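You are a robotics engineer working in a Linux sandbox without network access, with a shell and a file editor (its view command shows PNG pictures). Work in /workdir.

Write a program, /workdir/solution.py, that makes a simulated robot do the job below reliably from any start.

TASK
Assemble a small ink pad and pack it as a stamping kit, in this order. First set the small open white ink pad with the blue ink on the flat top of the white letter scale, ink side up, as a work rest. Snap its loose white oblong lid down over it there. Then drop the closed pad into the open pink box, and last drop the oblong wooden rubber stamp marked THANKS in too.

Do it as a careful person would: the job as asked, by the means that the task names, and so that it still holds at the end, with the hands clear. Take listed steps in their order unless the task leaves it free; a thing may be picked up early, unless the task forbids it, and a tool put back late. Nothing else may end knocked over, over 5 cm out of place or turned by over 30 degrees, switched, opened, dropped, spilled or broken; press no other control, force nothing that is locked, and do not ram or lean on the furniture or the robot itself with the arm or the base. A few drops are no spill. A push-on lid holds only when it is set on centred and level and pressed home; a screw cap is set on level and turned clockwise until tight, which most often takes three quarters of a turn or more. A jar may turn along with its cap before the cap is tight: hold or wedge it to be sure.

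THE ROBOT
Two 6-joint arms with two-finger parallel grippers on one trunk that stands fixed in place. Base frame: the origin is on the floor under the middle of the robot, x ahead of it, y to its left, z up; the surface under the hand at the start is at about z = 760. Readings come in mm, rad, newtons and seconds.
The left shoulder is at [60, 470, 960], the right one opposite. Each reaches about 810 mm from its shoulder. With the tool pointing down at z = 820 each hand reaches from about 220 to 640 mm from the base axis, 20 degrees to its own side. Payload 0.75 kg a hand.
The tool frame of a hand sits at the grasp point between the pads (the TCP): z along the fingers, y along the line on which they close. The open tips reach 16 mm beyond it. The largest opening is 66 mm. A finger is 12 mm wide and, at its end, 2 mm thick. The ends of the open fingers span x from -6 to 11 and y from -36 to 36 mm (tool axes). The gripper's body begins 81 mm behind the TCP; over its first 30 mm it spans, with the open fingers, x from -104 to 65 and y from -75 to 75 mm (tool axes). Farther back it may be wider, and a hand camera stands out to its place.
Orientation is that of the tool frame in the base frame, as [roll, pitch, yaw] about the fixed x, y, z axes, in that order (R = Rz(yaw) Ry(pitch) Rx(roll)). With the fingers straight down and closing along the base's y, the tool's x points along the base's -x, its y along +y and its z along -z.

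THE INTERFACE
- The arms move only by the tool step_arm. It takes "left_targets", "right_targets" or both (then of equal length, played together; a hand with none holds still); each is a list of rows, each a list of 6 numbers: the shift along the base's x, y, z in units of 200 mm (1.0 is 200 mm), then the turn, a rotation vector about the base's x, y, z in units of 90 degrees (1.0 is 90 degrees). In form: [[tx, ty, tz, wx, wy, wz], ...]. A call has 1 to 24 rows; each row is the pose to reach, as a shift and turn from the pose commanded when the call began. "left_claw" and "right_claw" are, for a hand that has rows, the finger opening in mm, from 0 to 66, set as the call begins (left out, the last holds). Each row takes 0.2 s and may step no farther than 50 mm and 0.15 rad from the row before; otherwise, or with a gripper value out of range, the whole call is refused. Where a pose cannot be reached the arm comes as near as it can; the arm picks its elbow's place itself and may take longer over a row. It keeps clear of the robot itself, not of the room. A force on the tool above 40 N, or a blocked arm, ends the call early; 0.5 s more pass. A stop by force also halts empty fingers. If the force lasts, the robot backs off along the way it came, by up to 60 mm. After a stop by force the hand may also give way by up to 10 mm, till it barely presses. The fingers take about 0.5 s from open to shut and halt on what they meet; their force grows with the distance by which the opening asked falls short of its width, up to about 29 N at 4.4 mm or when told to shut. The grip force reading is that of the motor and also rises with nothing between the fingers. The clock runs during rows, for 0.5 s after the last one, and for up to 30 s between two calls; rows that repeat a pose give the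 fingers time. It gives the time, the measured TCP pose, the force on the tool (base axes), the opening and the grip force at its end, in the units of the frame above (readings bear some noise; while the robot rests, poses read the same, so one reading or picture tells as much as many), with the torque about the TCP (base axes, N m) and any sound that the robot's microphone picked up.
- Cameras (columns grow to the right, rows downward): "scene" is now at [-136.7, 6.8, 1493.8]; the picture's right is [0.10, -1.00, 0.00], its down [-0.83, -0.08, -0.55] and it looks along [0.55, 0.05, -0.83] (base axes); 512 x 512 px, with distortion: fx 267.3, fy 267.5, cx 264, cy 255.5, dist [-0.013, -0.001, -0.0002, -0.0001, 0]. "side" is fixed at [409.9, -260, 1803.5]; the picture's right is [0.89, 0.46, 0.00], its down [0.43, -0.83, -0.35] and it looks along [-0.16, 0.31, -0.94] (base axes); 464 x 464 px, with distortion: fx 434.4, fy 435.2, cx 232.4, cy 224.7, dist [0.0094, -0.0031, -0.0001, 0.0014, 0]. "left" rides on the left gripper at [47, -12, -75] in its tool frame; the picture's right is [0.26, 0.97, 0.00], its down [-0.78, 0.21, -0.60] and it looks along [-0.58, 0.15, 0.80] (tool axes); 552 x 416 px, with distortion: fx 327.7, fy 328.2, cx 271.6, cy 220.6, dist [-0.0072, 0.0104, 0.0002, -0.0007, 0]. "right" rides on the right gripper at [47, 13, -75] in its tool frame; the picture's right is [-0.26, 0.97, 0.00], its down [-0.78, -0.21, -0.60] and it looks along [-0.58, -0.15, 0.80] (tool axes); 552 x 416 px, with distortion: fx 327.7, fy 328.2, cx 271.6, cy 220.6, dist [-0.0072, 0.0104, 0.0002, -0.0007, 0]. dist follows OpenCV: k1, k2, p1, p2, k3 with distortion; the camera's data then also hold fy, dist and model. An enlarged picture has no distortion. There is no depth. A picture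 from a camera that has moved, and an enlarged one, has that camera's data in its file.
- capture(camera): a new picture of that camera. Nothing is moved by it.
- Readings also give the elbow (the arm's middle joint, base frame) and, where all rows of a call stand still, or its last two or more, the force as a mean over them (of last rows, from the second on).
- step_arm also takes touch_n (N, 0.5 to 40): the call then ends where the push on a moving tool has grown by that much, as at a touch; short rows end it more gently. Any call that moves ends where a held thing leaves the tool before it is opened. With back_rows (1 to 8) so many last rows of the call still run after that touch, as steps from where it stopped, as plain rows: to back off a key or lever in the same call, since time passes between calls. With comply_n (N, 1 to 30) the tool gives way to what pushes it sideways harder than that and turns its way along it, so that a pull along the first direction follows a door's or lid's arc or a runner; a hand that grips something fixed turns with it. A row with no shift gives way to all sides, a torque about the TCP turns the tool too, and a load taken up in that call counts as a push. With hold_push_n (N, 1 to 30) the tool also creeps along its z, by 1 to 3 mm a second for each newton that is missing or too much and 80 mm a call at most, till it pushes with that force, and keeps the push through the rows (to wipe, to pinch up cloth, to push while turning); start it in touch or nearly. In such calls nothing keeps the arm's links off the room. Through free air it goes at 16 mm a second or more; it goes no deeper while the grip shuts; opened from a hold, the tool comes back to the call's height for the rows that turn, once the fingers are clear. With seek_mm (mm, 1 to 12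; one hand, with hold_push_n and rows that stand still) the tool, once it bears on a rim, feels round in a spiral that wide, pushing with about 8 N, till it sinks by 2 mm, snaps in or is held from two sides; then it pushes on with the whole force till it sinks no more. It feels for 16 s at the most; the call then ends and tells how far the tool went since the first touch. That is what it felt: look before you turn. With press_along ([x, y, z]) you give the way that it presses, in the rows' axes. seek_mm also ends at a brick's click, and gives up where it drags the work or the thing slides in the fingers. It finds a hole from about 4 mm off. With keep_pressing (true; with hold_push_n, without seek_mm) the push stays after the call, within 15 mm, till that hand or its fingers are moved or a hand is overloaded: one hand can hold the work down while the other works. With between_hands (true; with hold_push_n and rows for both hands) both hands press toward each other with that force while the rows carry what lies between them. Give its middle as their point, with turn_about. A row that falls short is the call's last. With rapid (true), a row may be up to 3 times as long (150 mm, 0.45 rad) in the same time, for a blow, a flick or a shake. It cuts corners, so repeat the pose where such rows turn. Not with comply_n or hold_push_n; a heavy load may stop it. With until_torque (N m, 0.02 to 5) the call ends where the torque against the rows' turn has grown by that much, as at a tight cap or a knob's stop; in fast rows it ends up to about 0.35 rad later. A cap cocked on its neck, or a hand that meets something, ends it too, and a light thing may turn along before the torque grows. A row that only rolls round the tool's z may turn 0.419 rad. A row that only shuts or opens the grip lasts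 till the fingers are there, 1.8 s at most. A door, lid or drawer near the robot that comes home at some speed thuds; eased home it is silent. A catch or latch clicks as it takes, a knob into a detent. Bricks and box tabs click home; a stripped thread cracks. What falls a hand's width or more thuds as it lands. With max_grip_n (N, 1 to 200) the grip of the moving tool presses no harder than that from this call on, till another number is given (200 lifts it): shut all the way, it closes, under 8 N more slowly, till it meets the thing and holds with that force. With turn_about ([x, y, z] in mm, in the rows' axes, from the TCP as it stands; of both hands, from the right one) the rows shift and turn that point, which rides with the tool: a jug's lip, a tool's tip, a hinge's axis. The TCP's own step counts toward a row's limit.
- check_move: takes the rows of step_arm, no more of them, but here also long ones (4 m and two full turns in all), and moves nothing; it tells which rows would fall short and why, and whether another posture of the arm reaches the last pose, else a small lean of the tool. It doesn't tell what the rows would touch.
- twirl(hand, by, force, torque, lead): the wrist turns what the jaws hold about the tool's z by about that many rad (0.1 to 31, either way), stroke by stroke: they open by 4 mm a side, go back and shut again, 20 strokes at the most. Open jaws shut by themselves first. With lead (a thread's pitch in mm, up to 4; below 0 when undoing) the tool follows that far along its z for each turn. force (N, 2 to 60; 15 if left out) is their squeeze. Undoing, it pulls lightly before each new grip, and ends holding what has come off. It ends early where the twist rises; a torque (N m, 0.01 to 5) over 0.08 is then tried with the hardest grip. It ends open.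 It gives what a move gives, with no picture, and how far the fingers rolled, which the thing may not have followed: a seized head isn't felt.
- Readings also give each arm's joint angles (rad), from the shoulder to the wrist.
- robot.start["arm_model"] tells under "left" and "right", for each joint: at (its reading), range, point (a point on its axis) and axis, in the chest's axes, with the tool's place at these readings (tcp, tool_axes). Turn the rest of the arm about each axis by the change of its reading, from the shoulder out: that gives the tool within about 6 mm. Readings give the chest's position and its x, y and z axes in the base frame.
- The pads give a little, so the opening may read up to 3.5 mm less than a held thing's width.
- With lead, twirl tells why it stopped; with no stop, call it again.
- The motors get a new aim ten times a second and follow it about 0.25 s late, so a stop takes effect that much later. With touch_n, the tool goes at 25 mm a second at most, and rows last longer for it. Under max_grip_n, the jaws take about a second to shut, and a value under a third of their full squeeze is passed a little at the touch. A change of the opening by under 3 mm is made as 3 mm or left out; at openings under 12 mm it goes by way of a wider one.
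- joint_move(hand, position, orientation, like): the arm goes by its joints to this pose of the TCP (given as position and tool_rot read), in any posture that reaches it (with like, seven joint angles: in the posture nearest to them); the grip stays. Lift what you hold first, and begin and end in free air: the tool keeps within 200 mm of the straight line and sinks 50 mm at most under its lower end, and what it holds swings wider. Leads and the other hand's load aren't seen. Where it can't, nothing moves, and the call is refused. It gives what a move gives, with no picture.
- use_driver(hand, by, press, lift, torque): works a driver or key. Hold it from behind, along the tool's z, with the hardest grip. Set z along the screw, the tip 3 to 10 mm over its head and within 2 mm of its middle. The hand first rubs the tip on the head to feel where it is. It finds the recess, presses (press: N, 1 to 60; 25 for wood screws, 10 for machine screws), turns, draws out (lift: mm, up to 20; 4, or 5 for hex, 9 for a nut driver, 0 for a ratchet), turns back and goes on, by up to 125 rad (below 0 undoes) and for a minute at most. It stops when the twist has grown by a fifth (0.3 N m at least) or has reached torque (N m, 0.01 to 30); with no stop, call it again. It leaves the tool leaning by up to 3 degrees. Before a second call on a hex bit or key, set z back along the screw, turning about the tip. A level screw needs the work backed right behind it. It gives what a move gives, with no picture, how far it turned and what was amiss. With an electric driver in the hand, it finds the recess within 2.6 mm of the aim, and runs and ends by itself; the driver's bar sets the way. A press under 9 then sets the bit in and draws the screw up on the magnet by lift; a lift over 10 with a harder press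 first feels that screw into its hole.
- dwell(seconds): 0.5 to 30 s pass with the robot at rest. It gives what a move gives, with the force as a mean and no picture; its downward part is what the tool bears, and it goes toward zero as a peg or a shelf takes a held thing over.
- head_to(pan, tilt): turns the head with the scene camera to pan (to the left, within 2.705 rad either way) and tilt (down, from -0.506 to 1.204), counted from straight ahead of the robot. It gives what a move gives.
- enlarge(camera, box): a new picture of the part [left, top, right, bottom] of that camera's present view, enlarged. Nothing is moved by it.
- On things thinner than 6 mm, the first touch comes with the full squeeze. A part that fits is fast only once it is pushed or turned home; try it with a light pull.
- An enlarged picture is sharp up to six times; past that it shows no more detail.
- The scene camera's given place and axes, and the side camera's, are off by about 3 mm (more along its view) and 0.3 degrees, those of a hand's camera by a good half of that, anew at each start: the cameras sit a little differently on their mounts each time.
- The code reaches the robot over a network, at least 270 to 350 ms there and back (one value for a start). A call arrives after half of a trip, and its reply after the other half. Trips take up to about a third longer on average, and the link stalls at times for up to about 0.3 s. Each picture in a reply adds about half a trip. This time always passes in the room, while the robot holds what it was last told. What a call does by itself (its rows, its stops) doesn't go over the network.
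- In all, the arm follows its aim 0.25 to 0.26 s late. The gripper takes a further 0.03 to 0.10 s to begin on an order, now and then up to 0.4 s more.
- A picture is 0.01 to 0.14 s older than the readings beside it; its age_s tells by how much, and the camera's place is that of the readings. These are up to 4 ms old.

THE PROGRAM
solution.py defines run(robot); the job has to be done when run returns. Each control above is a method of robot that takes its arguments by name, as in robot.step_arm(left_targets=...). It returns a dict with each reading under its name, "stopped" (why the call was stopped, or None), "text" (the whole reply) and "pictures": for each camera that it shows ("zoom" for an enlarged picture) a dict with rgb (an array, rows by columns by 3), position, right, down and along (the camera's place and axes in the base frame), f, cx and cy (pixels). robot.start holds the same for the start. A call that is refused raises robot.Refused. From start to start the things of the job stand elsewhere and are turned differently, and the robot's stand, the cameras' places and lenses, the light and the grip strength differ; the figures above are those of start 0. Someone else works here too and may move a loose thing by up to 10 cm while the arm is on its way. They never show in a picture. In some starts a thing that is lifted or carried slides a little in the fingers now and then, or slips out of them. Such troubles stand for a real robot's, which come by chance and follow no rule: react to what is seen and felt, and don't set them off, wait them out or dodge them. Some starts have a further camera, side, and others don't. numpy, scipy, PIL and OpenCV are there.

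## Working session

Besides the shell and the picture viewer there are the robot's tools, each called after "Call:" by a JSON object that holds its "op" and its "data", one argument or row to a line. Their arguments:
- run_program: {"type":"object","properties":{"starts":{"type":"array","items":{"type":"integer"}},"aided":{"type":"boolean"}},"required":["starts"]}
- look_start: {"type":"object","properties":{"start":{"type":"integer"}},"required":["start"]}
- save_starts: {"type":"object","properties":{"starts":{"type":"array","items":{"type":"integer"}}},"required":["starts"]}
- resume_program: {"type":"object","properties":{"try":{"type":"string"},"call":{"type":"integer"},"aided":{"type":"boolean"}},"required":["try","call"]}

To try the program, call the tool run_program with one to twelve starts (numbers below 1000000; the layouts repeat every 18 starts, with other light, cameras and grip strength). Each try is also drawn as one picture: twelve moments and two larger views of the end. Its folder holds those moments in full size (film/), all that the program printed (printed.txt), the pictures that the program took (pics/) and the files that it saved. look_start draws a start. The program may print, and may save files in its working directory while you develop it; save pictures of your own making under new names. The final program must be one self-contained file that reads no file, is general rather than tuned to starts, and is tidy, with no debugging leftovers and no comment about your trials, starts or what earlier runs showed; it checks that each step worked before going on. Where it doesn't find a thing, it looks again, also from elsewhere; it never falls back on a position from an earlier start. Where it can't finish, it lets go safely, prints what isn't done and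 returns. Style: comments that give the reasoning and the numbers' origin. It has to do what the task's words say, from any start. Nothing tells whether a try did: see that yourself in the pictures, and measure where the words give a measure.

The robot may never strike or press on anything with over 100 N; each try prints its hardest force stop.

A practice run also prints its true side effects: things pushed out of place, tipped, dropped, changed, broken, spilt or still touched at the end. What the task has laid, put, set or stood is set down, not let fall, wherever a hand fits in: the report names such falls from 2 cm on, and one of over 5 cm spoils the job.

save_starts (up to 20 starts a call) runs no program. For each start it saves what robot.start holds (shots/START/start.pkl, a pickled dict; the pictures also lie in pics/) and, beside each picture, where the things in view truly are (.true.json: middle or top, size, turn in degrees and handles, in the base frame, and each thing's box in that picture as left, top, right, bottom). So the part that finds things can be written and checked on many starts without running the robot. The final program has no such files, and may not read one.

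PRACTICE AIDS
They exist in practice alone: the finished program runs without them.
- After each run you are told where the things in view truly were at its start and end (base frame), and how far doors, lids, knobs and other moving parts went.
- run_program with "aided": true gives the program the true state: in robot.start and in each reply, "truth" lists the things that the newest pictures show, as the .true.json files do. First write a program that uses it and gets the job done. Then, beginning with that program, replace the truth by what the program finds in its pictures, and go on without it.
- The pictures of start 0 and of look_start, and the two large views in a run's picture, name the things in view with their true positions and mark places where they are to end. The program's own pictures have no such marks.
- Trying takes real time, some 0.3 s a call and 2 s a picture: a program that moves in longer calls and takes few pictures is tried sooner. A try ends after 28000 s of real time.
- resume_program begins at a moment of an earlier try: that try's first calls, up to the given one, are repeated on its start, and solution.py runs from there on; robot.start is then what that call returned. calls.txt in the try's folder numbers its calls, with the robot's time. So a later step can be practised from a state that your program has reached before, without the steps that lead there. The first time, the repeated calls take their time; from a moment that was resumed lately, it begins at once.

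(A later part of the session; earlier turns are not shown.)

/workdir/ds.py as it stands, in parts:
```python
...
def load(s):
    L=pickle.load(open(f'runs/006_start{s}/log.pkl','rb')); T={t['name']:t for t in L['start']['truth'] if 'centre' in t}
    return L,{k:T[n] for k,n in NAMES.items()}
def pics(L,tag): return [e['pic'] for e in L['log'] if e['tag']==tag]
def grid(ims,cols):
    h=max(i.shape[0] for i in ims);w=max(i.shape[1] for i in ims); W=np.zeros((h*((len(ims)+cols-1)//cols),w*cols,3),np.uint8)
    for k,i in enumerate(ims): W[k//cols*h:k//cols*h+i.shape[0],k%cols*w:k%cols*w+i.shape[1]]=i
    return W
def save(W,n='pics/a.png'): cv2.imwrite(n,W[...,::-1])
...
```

View /workdir/pics/a.png

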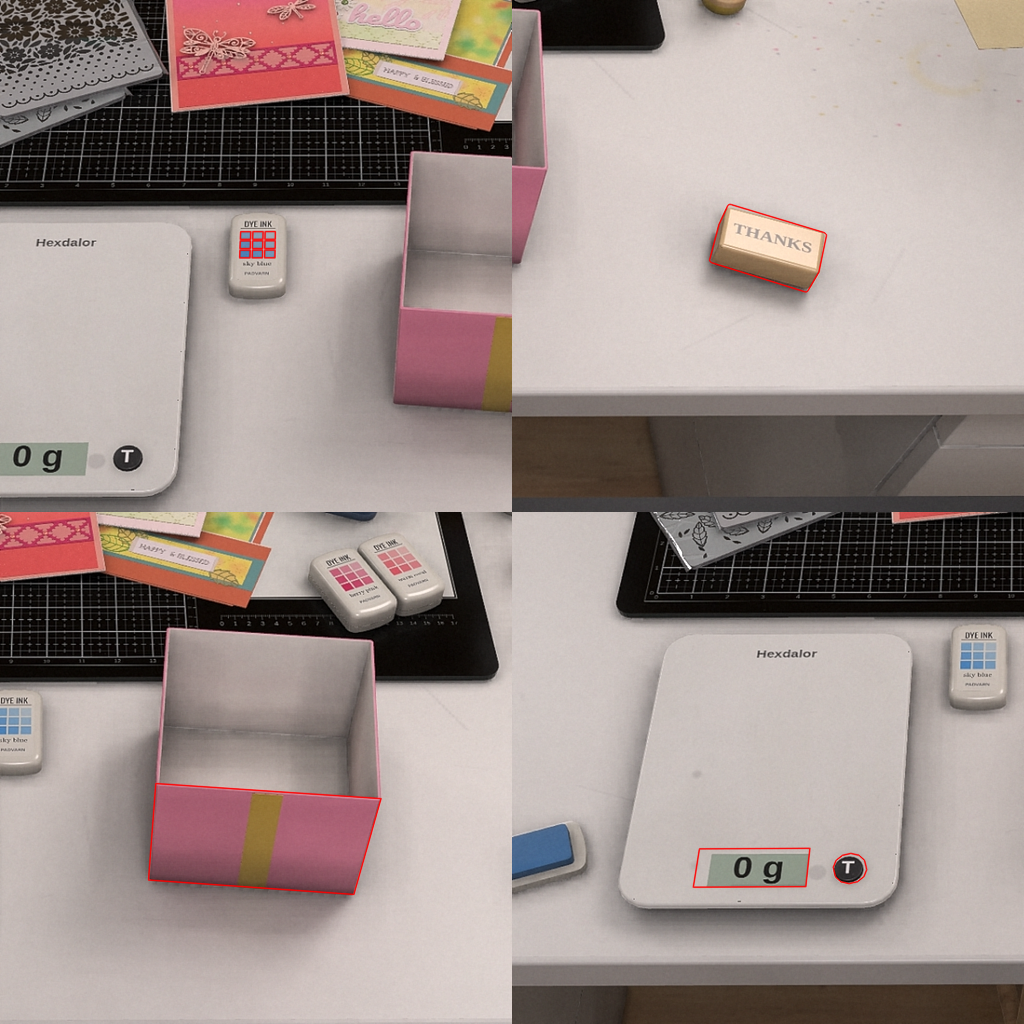

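```bash
cd /workdir && ls -la . src runs && cat src/a_geometry.py src/b_vision.py
```

```text
.:
total 100
drwxr-xr-x  8 agent agent  4096 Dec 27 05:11 .
drwxr-xr-x 22 root  root   4096 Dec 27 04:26 ..
drwxr-xr-x  2 agent agent  4096 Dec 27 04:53 __pycache__
-rw-r--r--  1 agent agent  5050 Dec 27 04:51 ba.py
-rw-r--r--  1 agent agent   568 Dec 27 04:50 ba2.py
-rw-r--r--  1 agent agent   200 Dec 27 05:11 build.py
-rw-r--r--  1 agent agent  2166 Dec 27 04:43 dev.py
-rw-r--r--  1 agent agent  1155 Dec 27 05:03 ds.py
-rw-r--r--  1 agent agent  1229 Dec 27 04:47 kin.py
-rw-r--r--  1 agent agent   396 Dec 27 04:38 lib0.py
-rw-r--r--  1 agent agent 17619 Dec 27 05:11 main.py
drwxr-xr-x  2 agent agent  4096 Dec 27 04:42 pics
drwxr-xr-x 18 agent agent  4096 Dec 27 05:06 runs
-rw-r--r--  1 agent agent   667 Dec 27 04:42 sheet.py
drwxr-xr-x 20 agent agent  4096 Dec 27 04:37 shots
-rw-r--r--  1 agent agent   659 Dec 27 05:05 solution.py
drwxr-xr-x  2 agent agent  4096 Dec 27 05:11 src
drwxr-xr-x  3 agent agent  4096 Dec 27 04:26 start0
-rw-r--r--  1 agent agent  1236 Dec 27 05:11 tvis.py

runs:
total 72
drwxr-xr-x 18 agent agent 4096 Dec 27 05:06 .
drwxr-xr-x  8 agent agent 4096 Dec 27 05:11 ..
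drwxr-xr-x  4 agent agent 4096 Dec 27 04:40 002_start0
drwxr-xr-x  4 agent agent 4096 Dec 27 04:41 003_start0
drwxr-xr-x  4 agent agent 4096 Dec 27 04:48 004_start0
drwxr-xr-x  4 agent agent 4096 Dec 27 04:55 005_start0
drwxr-xr-x  4 agent agent 4096 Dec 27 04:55 005_start1
drwxr-xr-x  4 agent agent 4096 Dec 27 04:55 005_start2
drwxr-xr-x  4 agent agent 4096 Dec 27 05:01 006_start18
drwxr-xr-x  4 agent agent 4096 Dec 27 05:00 006_start19
drwxr-xr-x  4 agent agent 4096 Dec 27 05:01 006_start20
drwxr-xr-x  4 agent agent 4096 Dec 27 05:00 006_start21
drwxr-xr-x  4 agent agent 4096 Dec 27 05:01 006_start22
drwxr-xr-x  4 agent agent 4096 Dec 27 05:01 006_start27
drwxr-xr-x  4 agent agent 4096 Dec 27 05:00 006_start30
drwxr-xr-x  4 agent agent 4096 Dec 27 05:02 006_start31
drwxr-xr-x  4 agent agent 4096 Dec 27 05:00 006_start32
drwxr-xr-x  4 agent agent 4096 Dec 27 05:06 007_start0

src:
total 28
drwxr-xr-x 2 agent agent  4096 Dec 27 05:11 .
drwxr-xr-x 8 agent agent  4096 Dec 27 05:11 ..
-rw-r--r-- 1 agent agent  2437 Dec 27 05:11 a_geometry.py
-rw-r--r-- 1 agent agent 15182 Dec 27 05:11 b_vision.py
import itertools

import cv2
import numpy as np
from scipy.ndimage import gaussian_filter1d, map_coordinates
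from scipy.optimize import least_squares
from scipy.spatial.transform import Rotation

# ---------------------------------------------------------------------------
# Poses are 4 x 4 matrices in mm. A thing's frame has its origin in the middle
# of its underside, x along its length and z up.
# ---------------------------------------------------------------------------

TABLE_Z = 760.0                      # from the robot's description
DEG = np.pi / 180


def frame(shift=(0, 0, 0), turn=(0, 0, 0)):
    """The pose with this shift and this rotation vector or matrix."""
    pose = np.eye(4)
    turn = np.asarray(turn, float)
    pose[:3, :3] = turn if turn.ndim == 2 else cv2.Rodrigues(turn)[0]
    pose[:3, 3] = shift
    return pose


def lying(x, y, z, yaw):
    return frame((x, y, z), (0, 0, yaw))


def inverse(pose):
    return frame(-pose[:3, :3].T @ pose[:3, 3], pose[:3, :3].T)


def apply(pose, points):
    return np.asarray(points, float) @ pose[:3, :3].T + pose[:3, 3]


def shifted(pose, by):
    """The pose moved along the base axes."""
    return frame(by) @ pose


def difference(a, b):
    """Shift and rotation vector, in base axes, that take pose b to pose a."""
    return np.r_[a[:3, 3] - b[:3, 3], Rotation.from_matrix(a[:3, :3] @ b[:3, :3].T).as_rotvec()]


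def nudged(pose, step):
    """The counterpart of difference: nudged(b, difference(a, b)) is a."""
    return frame(pose[:3, 3] + step[:3], frame(turn=step[3:])[:3, :3] @ pose[:3, :3])


def yaw_of(pose):
    return np.arctan2(pose[1, 0], pose[0, 0])


def tilt_of(pose):
    return np.arccos(np.clip(pose[2, 2], -1, 1))


def levelled(pose):
    return lying(*pose[:3, 3], yaw_of(pose))


def apart(a, b):
    """Distance of two poses as seen from above."""
    return np.hypot(*(a[:2, 3] - b[:2, 3]))


def outline(length, width, z, radius=0.0, middle=(0, 0)):
    """Points round a level rectangle with rounded corners, counter-clockwise."""
    points = []
    for quarter, (sx, sy) in enumerate([(1, 1), (-1, 1), (-1, -1), (1, -1)]):
        for angle in (quarter + np.linspace(0, 1, 4 if radius else 1)) * np.pi / 2:
            points.append((middle[0] + sx * (length / 2 - radius) + radius * np.cos(angle),
                           middle[1] + sy * (width / 2 - radius) + radius * np.sin(angle), z))
    return np.array(points)


# ---------------------------------------------------------------------------
# Seeing: a patch of colour suggests where a thing is, then the edges of its
# model are fitted to the picture. The share of edges found tells it from
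# look-alikes.
# ---------------------------------------------------------------------------

class Picture:
    """A picture without distortion or colour cast, and its camera's pose."""

    def __init__(self, data):
        self.focal = np.array([data["f"], data.get("fy", data["f"])])
        self.centre = np.array([data["cx"], data["cy"]])
        axes = np.column_stack([data["right"], data["down"], data["along"]])
        self.pose = frame(data["position"], Rotation.from_matrix(axes).as_matrix())
        rgb = np.asarray(data["rgb"], np.float32)
        if "dist" in data:
            lens = np.array([[self.focal[0], 0, self.centre[0]], [0, self.focal[1], self.centre[1]], [0, 0, 1]])
            rgb = cv2.undistort(rgb, lens, np.asarray(data["dist"], float))
        rgb = cv2.GaussianBlur(rgb, (0, 0), 0.7)
        # Table and scale are white and make up most of what is bright in every view.
        least = rgb.min(axis=2)
        white = np.median(rgb[least >= 0.75 * np.percentile(least, 90)], axis=0)
        red, green, blue = np.moveaxis(rgb / np.maximum(white, 1), 2, 0)
        # Ratios do not depend on shade, so they pick out patches; differences
        # blur evenly to both sides, so they place edges.
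        self.maps = {
            "blue": (blue - red) / (blue + red + 0.15),
            "ink": 1 - red,
            "tan": (red - blue) / (red + blue + 0.15),
            "wood": red - blue,
            "rose": (red - green) / (red + green + 0.15),
            "pink": red - green,
            "dark": 1 - (red + green + blue) / 3,
        }
        self.size = np.array(least.shape[::-1])

    def project(self, points):
        seen = apply(inverse(self.pose), points)
        return self.centre + self.focal * seen[..., :2] / np.maximum(seen[..., 2:], 1)

    def on_level(self, pixels, z):
        """Where the rays of these pixels meet the level z."""
        slopes = (np.asarray(pixels, float) - self.centre) / self.focal
        rays = np.c_[slopes, np.ones(len(slopes))] @ self.pose[:3, :3].T
        return self.pose[:3, 3] + rays * (z - self.pose[2, 3]) / np.minimum(rays[:, 2:], -0.05)

    def pixels_per_mm(self, point):
        return self.focal[0] / max(apply(inverse(self.pose), point)[2], 20)

    def shows(self, pixels, margin=2):
        return np.all((pixels > margin) & (pixels < self.size - 1 - margin), axis=-1)

    def sample(self, name, pixels):
        return map_coordinates(self.maps[name], [pixels[..., 1], pixels[..., 0]], order=1, mode="nearest")

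    def patches(self, mask, z, least_area, most_area):
        """The patches of a mask as polygons on the level z, if their hull's area (mm2) fits."""
        mask = cv2.morphologyEx(mask.astype(np.uint8), cv2.MORPH_OPEN, np.ones((3, 3), np.uint8))
        for contour in cv2.findContours(mask, cv2.RETR_EXTERNAL, cv2.CHAIN_APPROX_SIMPLE)[0]:
            hull = self.on_level(cv2.convexHull(contour)[:, 0], z)[:, :2].astype(np.float32)
            if least_area < cv2.contourArea(hull) < most_area:
                yield hull

    def edge_offsets(self, name, pixels, normals, reach):
        """How far along each normal the map falls most steeply (pixels), and by how much."""
        steps = np.arange(-np.ceil(reach) - 3, np.ceil(reach) + 3.1, 0.5)
        lines = pixels[:, None] + steps[:, None] * normals[:, None]
        across = normals[:, None, ::-1] * (1, -1)
        profile = sum(self.sample(name, lines + side * across) for side in (-1.5, 0, 1.5)) / 3
        fall = -gaussian_filter1d(profile, 1.5, axis=1, order=1, mode="nearest")
        best = np.argmax(fall * np.exp(-(steps / (2 * reach)) ** 2) * (np.abs(steps) <= reach), axis=1)
        best = np.clip(best, 6, len(steps) - 7)
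        rows = np.arange(len(best))
        before, peak, after = (fall[rows, best + k] for k in (-1, 0, 1))
        fine = np.clip(0.5 * (after - before) / np.maximum(2 * peak - before - after, 1e-6), -1, 1)
        return steps[best] + 0.5 * fine, profile[rows, best - 4] - profile[rows, best + 4]


def ring(points):
    """The sides of a polygon as pairs of points."""
    return np.stack([points, np.roll(points, -1, axis=0)], axis=1)


def silhouette(points, picture, pose):
    """The sides of a convex body's outline, counter-clockwise as the camera sees them."""
    pixels = picture.project(apply(pose, points)).astype(np.float32)
    return ring(points[cv2.convexHull(pixels, clockwise=True, returnPoints=False)[:, 0]])


def long_axis(polygon):
    """Middle and direction of the rectangle that encloses a polygon."""
    corners = cv2.boxPoints(cv2.minAreaRect(polygon))
    side = max(corners[1] - corners[0], corners[2] - corners[1], key=np.linalg.norm)
    return corners.mean(axis=0), np.arctan2(side[1], side[0])


class Model:
    """What a thing looks like. Its edges run with the colour on their left."""

    colour = "ink"                   # the map whose edges are fitted
    contrast = 0.1                   # the least fall of that map at an edge
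    spacing = 1.5                    # mm between the points tried along an edge
    slack = 0.6                      # mm by which the thing may differ from its model
    reach = 6.0                      # mm by which a first guess may be off
    enough = 0.7                     # share of the edge points that must be found

    def edges(self, picture, pose):
        raise NotImplementedError

    def guesses(self, picture, z):
        """Rough poses of the thing, if it rests on the level z."""
        raise NotImplementedError

    def plausible(self, picture, pose):
        return True

    def fit(self, picture, pose, give):
        """Refine a pose; give is how far its six coordinates may be off (mm, rad).

        Returns the pose and the share of the edge points that bear it out.
        """
        guess, share = pose, 0.0
        for reach in self.reach * np.array([1, 1, 0.6, 0.4, 0.25, 0.15, 0.1, 0.1]):
            scale = picture.pixels_per_mm(pose[:3, 3])
            points, ways = [], []
            for start, end in self.edges(picture, pose):
                count = int(np.linalg.norm(end - start) / self.spacing)
                points += [start + (end - start) * (k + 1) / (count + 1) for k in range(count)]
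                ways += [(end - start) / np.linalg.norm(end - start)] * count
            if len(points) < 12:
                return pose, 0.0
            points, ways = np.array(points), np.array(ways)
            pixels = picture.project(apply(pose, points))
            along = picture.project(apply(pose, points + ways)) - pixels
            normals = along[:, ::-1] * (-1, 1) / np.maximum(np.linalg.norm(along, axis=1), 1e-6)[:, None]
            reach = max(reach * scale, 2.0)
            offsets, falls = picture.edge_offsets(self.colour, pixels, normals, reach)
            found = picture.shows(pixels) & (falls > self.contrast)
            if found.sum() < 12:
                return pose, 0.0
            steps = np.diag([0.1] * 3 + [0.001] * 3)
            slopes = np.array([((picture.project(apply(nudged(pose, step), points)) - pixels) * normals).sum(axis=1)
                               / step.sum() for step in steps]).T
            step, prior = np.zeros(6), np.diag(1 / np.square(give))
            for spread in np.array([1, 0.5, 0.3]) * reach:
                weights = found / (1 + ((offsets - slopes @ step) / spread) ** 2) ** 2
                step = np.linalg.solve((slopes.T * weights) @ slopes + prior,
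                                       (slopes.T * weights) @ offsets + prior @ difference(guess, pose))
            pose = nudged(pose, step)
            share = np.mean(found & (np.abs(offsets - slopes @ step) < max(1.0, self.slack * scale)))
        return pose, share

    def find(self, picture, z, give, guesses=None):
        """All poses at which the picture shows the thing, the best first."""
        fits = [self.fit(picture, guess, give)
                for guess in (self.guesses(picture, z) if guesses is None else guesses)]
        fits.sort(key=lambda fit: -fit[1])
        return [pose for pose, share in fits if share >= self.enough and self.plausible(picture, pose)]


class Felt(Model):
    """The open pad, by its blue felt: the white base hardly shows on white."""

    body = np.vstack([outline(55.0, 28.0, z, radius=3) for z in (6.5, 13.0)])
    contrast = 0.15

    def edges(self, picture, pose):
        return silhouette(self.body, picture, pose)

    def guesses(self, picture, z):
        for patch in picture.patches(picture.maps["blue"] > 0.16, z + 10, 800, 3400):
            (x, y), yaw = long_axis(patch)
            yield lying(x, y, z, yaw)

    def plausible(self, picture, pose):
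        return np.median(picture.sample("blue", picture.project(apply(pose, outline(40, 16, 13, 6))))) > 0.14


class Label(Model):
    """The lid, by the three by three blue squares printed on it."""

    height = 12.0
    middle = 4.0                     # the squares lie this far toward the words DYE INK
    pitch, square = 8.5, 7.1
    spacing, slack, reach, contrast = 1.7, 0.35, 1.5, 0.04

    def __init__(self):
        places = [(self.middle + i * self.pitch, j * self.pitch) for i in (-1, 0, 1) for j in (-1, 0, 1)]
        self.sides = np.vstack([ring(outline(self.square, self.square, self.height, middle=p)) for p in places])
        # The whole label's darkness at two pixels a mm, words as bars, tells its two ends apart.
        x, y = np.meshgrid(np.arange(-30, 30.1, 0.5), np.arange(-15, 15.1, 0.5))
        marks = [(px, py, self.square, self.square, 0.47 - 0.0125 * (px - self.middle - py)) for px, py in places]
        marks += [(self.middle + px, 0, *rest) for px, *rest in
                  [(14.8, 1, 24, 0.4), (19.1, 5.7, 19, 0.35), (-17.7, 3.5, 19, 0.22), (-26.1, 2.7, 17, 0.25)]]
        ink = sum(dark * (np.abs(x - px) < long / 2) * (np.abs(y - py) < wide / 2) for px, py, long, wide, dark in marks)
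        self.print = cv2.GaussianBlur(ink.astype(np.float32), (0, 0), 1.5)

    def edges(self, picture, pose):
        return self.sides

    def match(self, picture, pose, margin):
        """Slide the label by up to margin mm in its own plane: best correlation and pose."""
        x, y = np.meshgrid(np.arange(-30 - margin, 30.1 + margin, 0.5), np.arange(-15 - margin, 15.1 + margin, 0.5))
        seen = picture.sample("ink", picture.project(apply(pose, np.stack([x, y, 0 * x + self.height], axis=-1))))
        scores = cv2.matchTemplate(np.minimum(seen, 0.7).astype(np.float32), self.print, cv2.TM_CCOEFF_NORMED)
        _, score, _, (column, row) = cv2.minMaxLoc(scores)
        return score, pose @ frame((column / 2 - margin, row / 2 - margin, 0))

    def guesses(self, picture, z):
        mask = cv2.morphologyEx((picture.maps["blue"] > 0.1).astype(np.uint8), cv2.MORPH_CLOSE, np.ones((9, 9), np.uint8))
        for patch in picture.patches(mask, z + self.height, 100, 1100):
            (x, y), _ = long_axis(patch)
            score, pose = max((self.match(picture, lying(x, y, z, yaw) @ frame((-self.middle, 0, 0)), 7)
                               for yaw in np.arange(0, 360, 7.5) * DEG), key=lambda match: match[0])
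            if score > 0.5:
                yield pose

    def plausible(self, picture, pose):
        return self.match(picture, pose, 1)[0] > 0.7


class Block(Model):
    """The stamp, by the outline of its wood, which has eased edges."""

    body = np.vstack([outline(62 - inset, 34 - inset, z, radius=2) for z, inset in ((3, 2), (4, 0), (24, 0), (25, 2))])
    colour, contrast, slack = "wood", 0.04, 1.0

    def edges(self, picture, pose):
        return silhouette(self.body, picture, pose)

    def guesses(self, picture, z):
        for patch in picture.patches(picture.maps["tan"] > 0.05, z + 14, 1300, 6000):
            (x, y), yaw = long_axis(patch)
            for turn in (0, -25 * DEG, 25 * DEG, 90 * DEG):      # its sides widen the patch
                yield lying(x, y, z, yaw + turn)

    def plausible(self, picture, pose):
        pixels = picture.project(apply(pose, outline(52, 24, 25, 4)))
        tan, rose = (np.median(picture.sample(name, pixels)) for name in ("tan", "rose"))
        return tan > 0.03 and rose < 0.6 * tan


class Carton(Model):
    """The box, by the pink outer walls that face the camera."""

    top, foot = outline(131, 131, 97), outline(131, 131, 0)
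    colour, contrast, spacing, slack, reach, enough = "pink", 0.04, 4.0, 1.5, 25.0, 0.5

    def edges(self, picture, pose):
        eye = inverse(pose)[:3] @ picture.pose[:, 3]
        facing = [eye[:2] @ (a + b)[:2] / 131 > 131 for a, b in ring(self.foot)]
        sides = []
        for k in np.nonzero(facing)[0]:
            n = (k + 1) % 4
            sides += [(self.foot[k], self.foot[n]), (self.top[n], self.top[k])]
            sides += [(self.top[k], self.foot[k])] * (not facing[k - 1])
            sides += [(self.foot[n], self.top[n])] * (not facing[n])
        return sides

    def guesses(self, picture, z):
        # A gold ribbon parts the wall into two patches; closing joins them.
        mask = cv2.morphologyEx((picture.maps["rose"] > 0.1).astype(np.uint8), cv2.MORPH_OPEN, np.ones((3, 3), np.uint8))
        gap = int(25 * picture.pixels_per_mm((400, 0, z))) | 1
        mask = cv2.morphologyEx(mask, cv2.MORPH_CLOSE, np.ones((1, gap), np.uint8))
        for patch in picture.patches(mask, z + 48, 3000, 40000):
            middle, _ = long_axis(patch)
            away = middle - picture.pose[:2, 3]
            x, y = middle + 60 * away / np.linalg.norm(away)
            for yaw in np.arange(0, 90, 15) * DEG:
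                yield lying(x, y, z, yaw)

    def plausible(self, picture, pose):
        """Unlike a pink card, it is not pink in the middle."""
        return np.median(picture.sample("rose", picture.project(apply(pose, outline(70, 70, 97, 20))))) < 0.1


class Panel(Model):
    """The scale, by its round black button and the display beside it."""

    button, display = np.array([-86.0, -55.0]), np.array([-84.0, 5.0])
    display_size = (28.0, 68.0)
    colour, contrast, slack = "dark", 0.06, 1.0

    def edges(self, picture, pose):
        knob = np.vstack([outline(20, 20, z, 10, self.button) for z in (18, 21)])
        return np.vstack([ring(outline(*self.display_size, 18, middle=self.display)), silhouette(knob, picture, pose)])

    def guesses(self, picture, z):
        inside, outside = (outline(*np.add(self.display_size, grow), 18, 4, self.display) for grow in (-7, 7))
        for patch in picture.patches(picture.maps["dark"] > 0.5, z + 20, 150, 550):
            (x, y), _ = long_axis(patch)
            poses = [lying(x, y, z, yaw) @ frame((*-self.button, 0)) for yaw in np.arange(0, 360, 4) * DEG]
            yield max(poses, key=lambda pose: np.mean(np.clip(
                picture.sample("dark", picture.project(apply(pose, inside)))
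                - picture.sample("dark", picture.project(apply(pose, outside))), -0.2, 0.2)))
```

```bash
cd /workdir && cat dev.py kin.py ds.py tvis.py lib0.py build.py sheet.py solution.py
```

```text
import numpy as np, pickle, time
from scipy.spatial.transform import Rotation as Ro
D=Ro.from_euler('xyz',[np.pi,0,np.pi])
def ori(yaw=0,pitch=0,roll=0):
    "pitch>0: fingers point towards base +x (before yaw)"
    return Ro.from_euler('z',yaw,degrees=True)*Ro.from_euler('y',-pitch,degrees=True)*Ro.from_euler('x',roll,degrees=True)*D
def proj(c,P):
    d=np.array(P)-c['position']
    return c['cx']+c['f']*(d@c['right'])/(d@c['along']), c['cy']+c['f']*(d@c['down'])/(d@c['along'])
class Dev:
    def __init__(s,robot):
        s.r=robot; S=robot.start; s.S=S; s.log=[]; s.last=S
        s.cmd={h:(np.array(S[h+'_position']),Ro.from_euler('xyz',S[h+'_tool_rot'])) for h in('left','right')}
        s.st={h:S for h in('left','right')}
    def move(s,h,p,R=None,step=30,hold=2,quiet=False,**kw):
        p0,R0=s.cmd[h]; R=R0 if R is None else R
        d=np.array(p)-p0; w=(R*R0.inv()).as_rotvec()
        n=int(max(np.linalg.norm(d)/step,np.linalg.norm(w)/0.13))+1
        if n>22:
            s.move(h,p0+d/2,Ro.from_rotvec(w/2)*R0,step,0,True); return s.move(h,p,R,step,hold,quiet,**kw)
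        rows=[list(d*(i/n)/200)+list(w*(i/n)/(np.pi/2)) for i in range(1,n+1)]
        rows=rows+[rows[-1]]*hold
        o=s.r.step_arm(**{h+'_targets':rows},**kw); s.cmd[h]=(np.array(p,float),R); s.st[h]=o
        if not quiet: print('CMD',h,np.round(p,1),R.as_euler('xyz').round(3),'->',o[h+'_position'],o[h+'_tool_rot'],'F',o[h+'_wrist_force'],'w',o[h+'_gripper_width'],o[h+'_finger_force'],o['stopped'] or '')
        return o
    def snap(s,cam,tag='',box=None):
        o=s.r.capture(camera=cam) if box is None else s.r.enlarge(camera=cam,box=[int(b) for b in box])
        p=o['pictures'][cam if box is None else 'zoom']
        s.log.append(dict(tag=tag,cam=cam,pic=p,truth=o.get('truth'),state={h:{k:v for k,v in s.st[h].items() if k.startswith(h)} for h in s.st},cmd={h:(c[0],c[1].as_matrix()) for h,c in s.cmd.items()}))
        return p
    def zoom(s,cam,P,w,tag='',ref=None):
        u,v=proj(ref or s.S['pictures'][cam],P); return s.snap(cam,tag,[u-w,v-w,u+w,v+w])
    def save(s,name='log.pkl'):
        pickle.dump(dict(log=s.log,start=s.S),open(name,'wb'))
import numpy as np
from scipy.spatial.transform import Rotation as Ro
J=[0,1,3,4,5,6]
def rot(a,t): return Ro.from_rotvec(np.array(a)*t).as_matrix()
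class Kin:
    def __init__(s,S,h):
        m=S['arm_model'][h]; c=np.array(S['chest position'])
        s.q0=np.array(m['at'])[J]; s.ax=np.array(m['axis'])[J]; s.ax/=np.linalg.norm(s.ax,axis=1)[:,None]
        s.pt=np.array(m['point'])[J]+c; s.tcp=np.array(m['tcp'])+c; s.R=Ro.from_matrix(np.array(m['tool_axes']).T).as_matrix(); s.rng=np.array(m['range'])[J]
    def fk(s,q,full=False):
        R=np.eye(3); t=np.zeros(3); A=[];P=[]
        for a,p,d in zip(s.ax,s.pt,q-s.q0):
            A.append(R@a);P.append(R@p+t)
            r=rot(a,d); t=t+R@(p-r@p); R=R@r
        p=R@s.tcp+t
        if full:
            A=np.array(A);P=np.array(P); return p,R@s.R,np.vstack([np.cross(A,p-P).T,A.T]),P
        return p,R@s.R
    def ik(s,p,R,q):
        q=np.array(q,float)
        for i in range(60):
            p1,R1,Jc,_=s.fk(q,True)
            e=np.r_[p-p1,200*Ro.from_matrix(R@R1.T).as_rotvec()]; Jc[3:]*=200
            if np.abs(e).max()<1e-3: break
            dq=np.linalg.solve(Jc.T@Jc+np.eye(6)*1,Jc.T@e); q+=dq*min(1,0.3/np.abs(dq).max())
        return q,np.abs(e).max()
import pickle,numpy as np,cv2
from ba import camR,project
STARTS=[18,19,20,21,22,27,30,31,32]
NAMES={'pad':'blue dye ink pad','lid':'blue dye pad lid','stamp':'wooden stamp','box':'gift box','scale':'letter scale'}
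def load(s):
    L=pickle.load(open(f'runs/006_start{s}/log.pkl','rb')); T={t['name']:t for t in L['start']['truth'] if 'centre' in t}
    return L,{k:T[n] for k,n in NAMES.items()}
def pics(L,tag): return [e['pic'] for e in L['log'] if e['tag']==tag]
def grid(ims,cols):
    h=max(i.shape[0] for i in ims);w=max(i.shape[1] for i in ims); W=np.zeros((h*((len(ims)+cols-1)//cols),w*cols,3),np.uint8)
    for k,i in enumerate(ims): W[k//cols*h:k//cols*h+i.shape[0],k%cols*w:k%cols*w+i.shape[1]]=i
    return W
def save(W,n='pics/a.png'): cv2.imwrite(n,W[...,::-1])
def rect(p,c,yaw,z,hx,hy,s):
    "top view, object's x to the right, y up"
    X,Y=np.meshgrid(np.arange(-hx*s,hx*s)/s,-np.arange(-hy*s,hy*s)/s); a=np.radians(yaw)
    G=np.stack([c[0]+X*np.cos(a)-Y*np.sin(a),c[1]+X*np.sin(a)+Y*np.cos(a),X*0+z],-1)
    uv=project(p,camR(p),p['position'],G).astype(np.float32)
    return cv2.remap(p['rgb'],uv[...,0],uv[...,1],cv2.INTER_CUBIC)
from ds import *
from main import *
import time
np.set_printoptions(linewidth=200,suppress=True,precision=1)
M=dict(pad=Felt(),lid=Label(),stamp=Block(),box=Carton(),scale=Panel())
FLAT=np.array([50,50,.01,1e-4,1e-4,1])
def tp(k,t): return lying(*t['centre'][:2],760,(t['yaw']+(0 if k=='stamp' else 90))*DEG)
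def draw(p,P,m,pose,im=None):
    im=p['rgb'].copy() if im is None else im
    for a,b in m.edges(P,pose):
        u=P.project(apply(pose,[a,b]))*16; cv2.line(im,tuple(u[0].astype(int)),tuple(u[1].astype(int)),(255,0,0),1,cv2.LINE_AA,4)
    return im
if __name__=='__main__':
  ims=[]
  for s in STARTS:
    L,T=load(s); out=[]
    for k,m in M.items():
        p=pics(L,k)[0]; P=Picture(p); t0=time.time()
        f=sorted([m.fit(P,g,FLAT) for g in m.guesses(P,760)],key=lambda a:-a[1])
        if not f: out.append(k+' none'); continue
        d=difference(f[0][0],tp(k,T[k])); per={'box':90,'lid':360,'scale':360}.get(k,180)
        out.append(f"{k} {d[0]:5.1f} {d[1]:5.1f} {((yaw_of(f[0][0])-yaw_of(tp(k,T[k])))/DEG+per/2)%per-per/2:5.1f} {f[0][1]:.2f} {int(m.plausible(P,f[0][0]))} {time.time()-t0:.1f}s")
        if s in(21,) and k!='pad': ims.append(draw(p,P,m,f[0][0]))
    print(s,' | '.join(out))
  save(grid(ims,2))
import json,glob,pickle,numpy as np
def truth(s):
    T={}
    for f in sorted(glob.glob(f'shots/{s}/pics/*.true.json')):
        for t in json.load(open(f))['things']:
            k=t['name']+('/top' if 'top' in t else '')
            T.setdefault(k,dict(t,cams=[]))['cams'].append(f.split('_')[-1].split('.')[0])
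    return T
def start(s): return pickle.load(open(f'shots/{s}/start.pkl','rb'))
import glob,sys
src=''.join(open(f).read() for f in sorted(glob.glob('/workdir/src/*.py')))
open('/workdir/main.py','w').write(src)
if 'final' in sys.argv: open('/workdir/solution.py','w').write(src)
import sys
from PIL import Image,ImageDraw
def sheet(files,out,cols=3,scale=1.0):
    ims=[Image.open(f).convert('RGB') for f in files]
    w=int(max(i.width for i in ims)*scale);h=int(max(i.height for i in ims)*scale)
    rows=(len(ims)+cols-1)//cols
    W=Image.new('RGB',(w*cols,h*rows))
    for k,(i,f) in enumerate(zip(ims,files)):
        if scale!=1: i=i.resize((int(i.width*scale),int(i.height*scale)),Image.LANCZOS)
        ImageDraw.Draw(i).text((3,3),'/'.join(f.split('/')[-3::2]),fill=(255,255,0))
        W.paste(i,((k%cols)*w,(k//cols)*h))
    W.save(out)
if __name__=='__main__':
    sheet(sys.argv[4:],sys.argv[1],int(sys.argv[2]),float(sys.argv[3]))
import sys; sys.path.insert(0,'/workdir')
from dev import *
def run(robot):
    d=Dev(robot); S=robot.start; c=S['pictures']['scene']
    d.move('right',[280,-420,1050],ori(),quiet=True)
    P=np.array([400,230,930.])
    v=P-c['position']; v/=np.linalg.norm(v); az=np.degrees(np.arctan2(v[1],v[0])); el=np.degrees(np.arcsin(-v[2]))
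    for R,w in ((ori(az,-el),66),(ori(az,-el),39),(ori(az,-el)*Ro.from_euler('z',-90,degrees=True),39)):
        d.move('left',P,R,left_claw=w,hold=4); d.zoom('scene',P-R.apply([0,0,55]),45,'grip')
    for w in (66,50,39,20,0):
        d.move('left',[370,170,830],ori(),left_claw=w,hold=4); d.snap('left','fing')
    d.save()
```

View /workdir/start0/pics/000_scene.png

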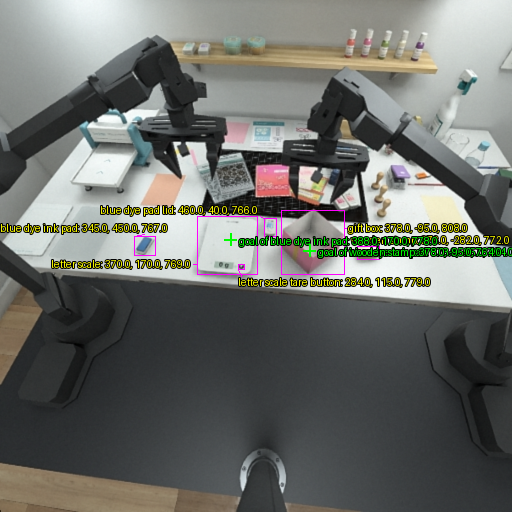

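```bash
cd /workdir && cat > t1.py <<'E'
from ds import *
ims=[]
for s in (18,19,31):
    L,T=load(s)
    for tag in ('hpad','hscale','hlid','hstamp','hbox'):
        ims.append(cv2.resize(pics(L,tag)[-1]['rgb'],None,fx=.7,fy=.7,interpolation=cv2.INTER_AREA))
save(grid(ims,5))
L,T=load(18)
for e in L['log']: print(e['tag'],e['cam'],e['pic']['rgb'].shape,np.round(e['pic']['position']),round(e['pic']['f']))
E
python3 t1.py
```

```text
wide scene (512, 512, 3) [-134.    0. 1496.] 238
tile scene (512, 512, 3) [-134.    0. 1496.] 846
tile scene (512, 512, 3) [-134.    0. 1496.] 850
tile scene (512, 512, 3) [-134.    0. 1496.] 846
pad scene (512, 512, 3) [-134.    0. 1496.] 1399
lid scene (512, 512, 3) [-134.    0. 1496.] 1415
stamp scene (512, 512, 3) [-134.    0. 1496.] 1411
box scene (512, 512, 3) [-134.    0. 1496.] 1415
scale scene (512, 512, 3) [-134.    0. 1496.] 1413
hpad left (416, 552, 3) [274. 452. 981.] 328
hpad left (416, 552, 3) [275. 452. 901.] 328
zpad left (417, 552, 3) [275. 452. 901.] 602
hscale left (416, 552, 3) [319. 161. 977.] 328
hlid left (416, 552, 3) [381.  31. 973.] 328
zlid left (417, 552, 3) [381.  31. 973.] 602
hstamp right (416, 552, 3) [ 377. -354. 1001.] 328
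hstamp right (416, 552, 3) [ 380. -352.  964.] 328
zstamp right (417, 552, 3) [ 380. -352.  964.] 602
hbox right (416, 552, 3) [ 310.  -86. 1019.] 328
box2 scene (512, 512, 3) [-134.    0. 1496.] 1415
```

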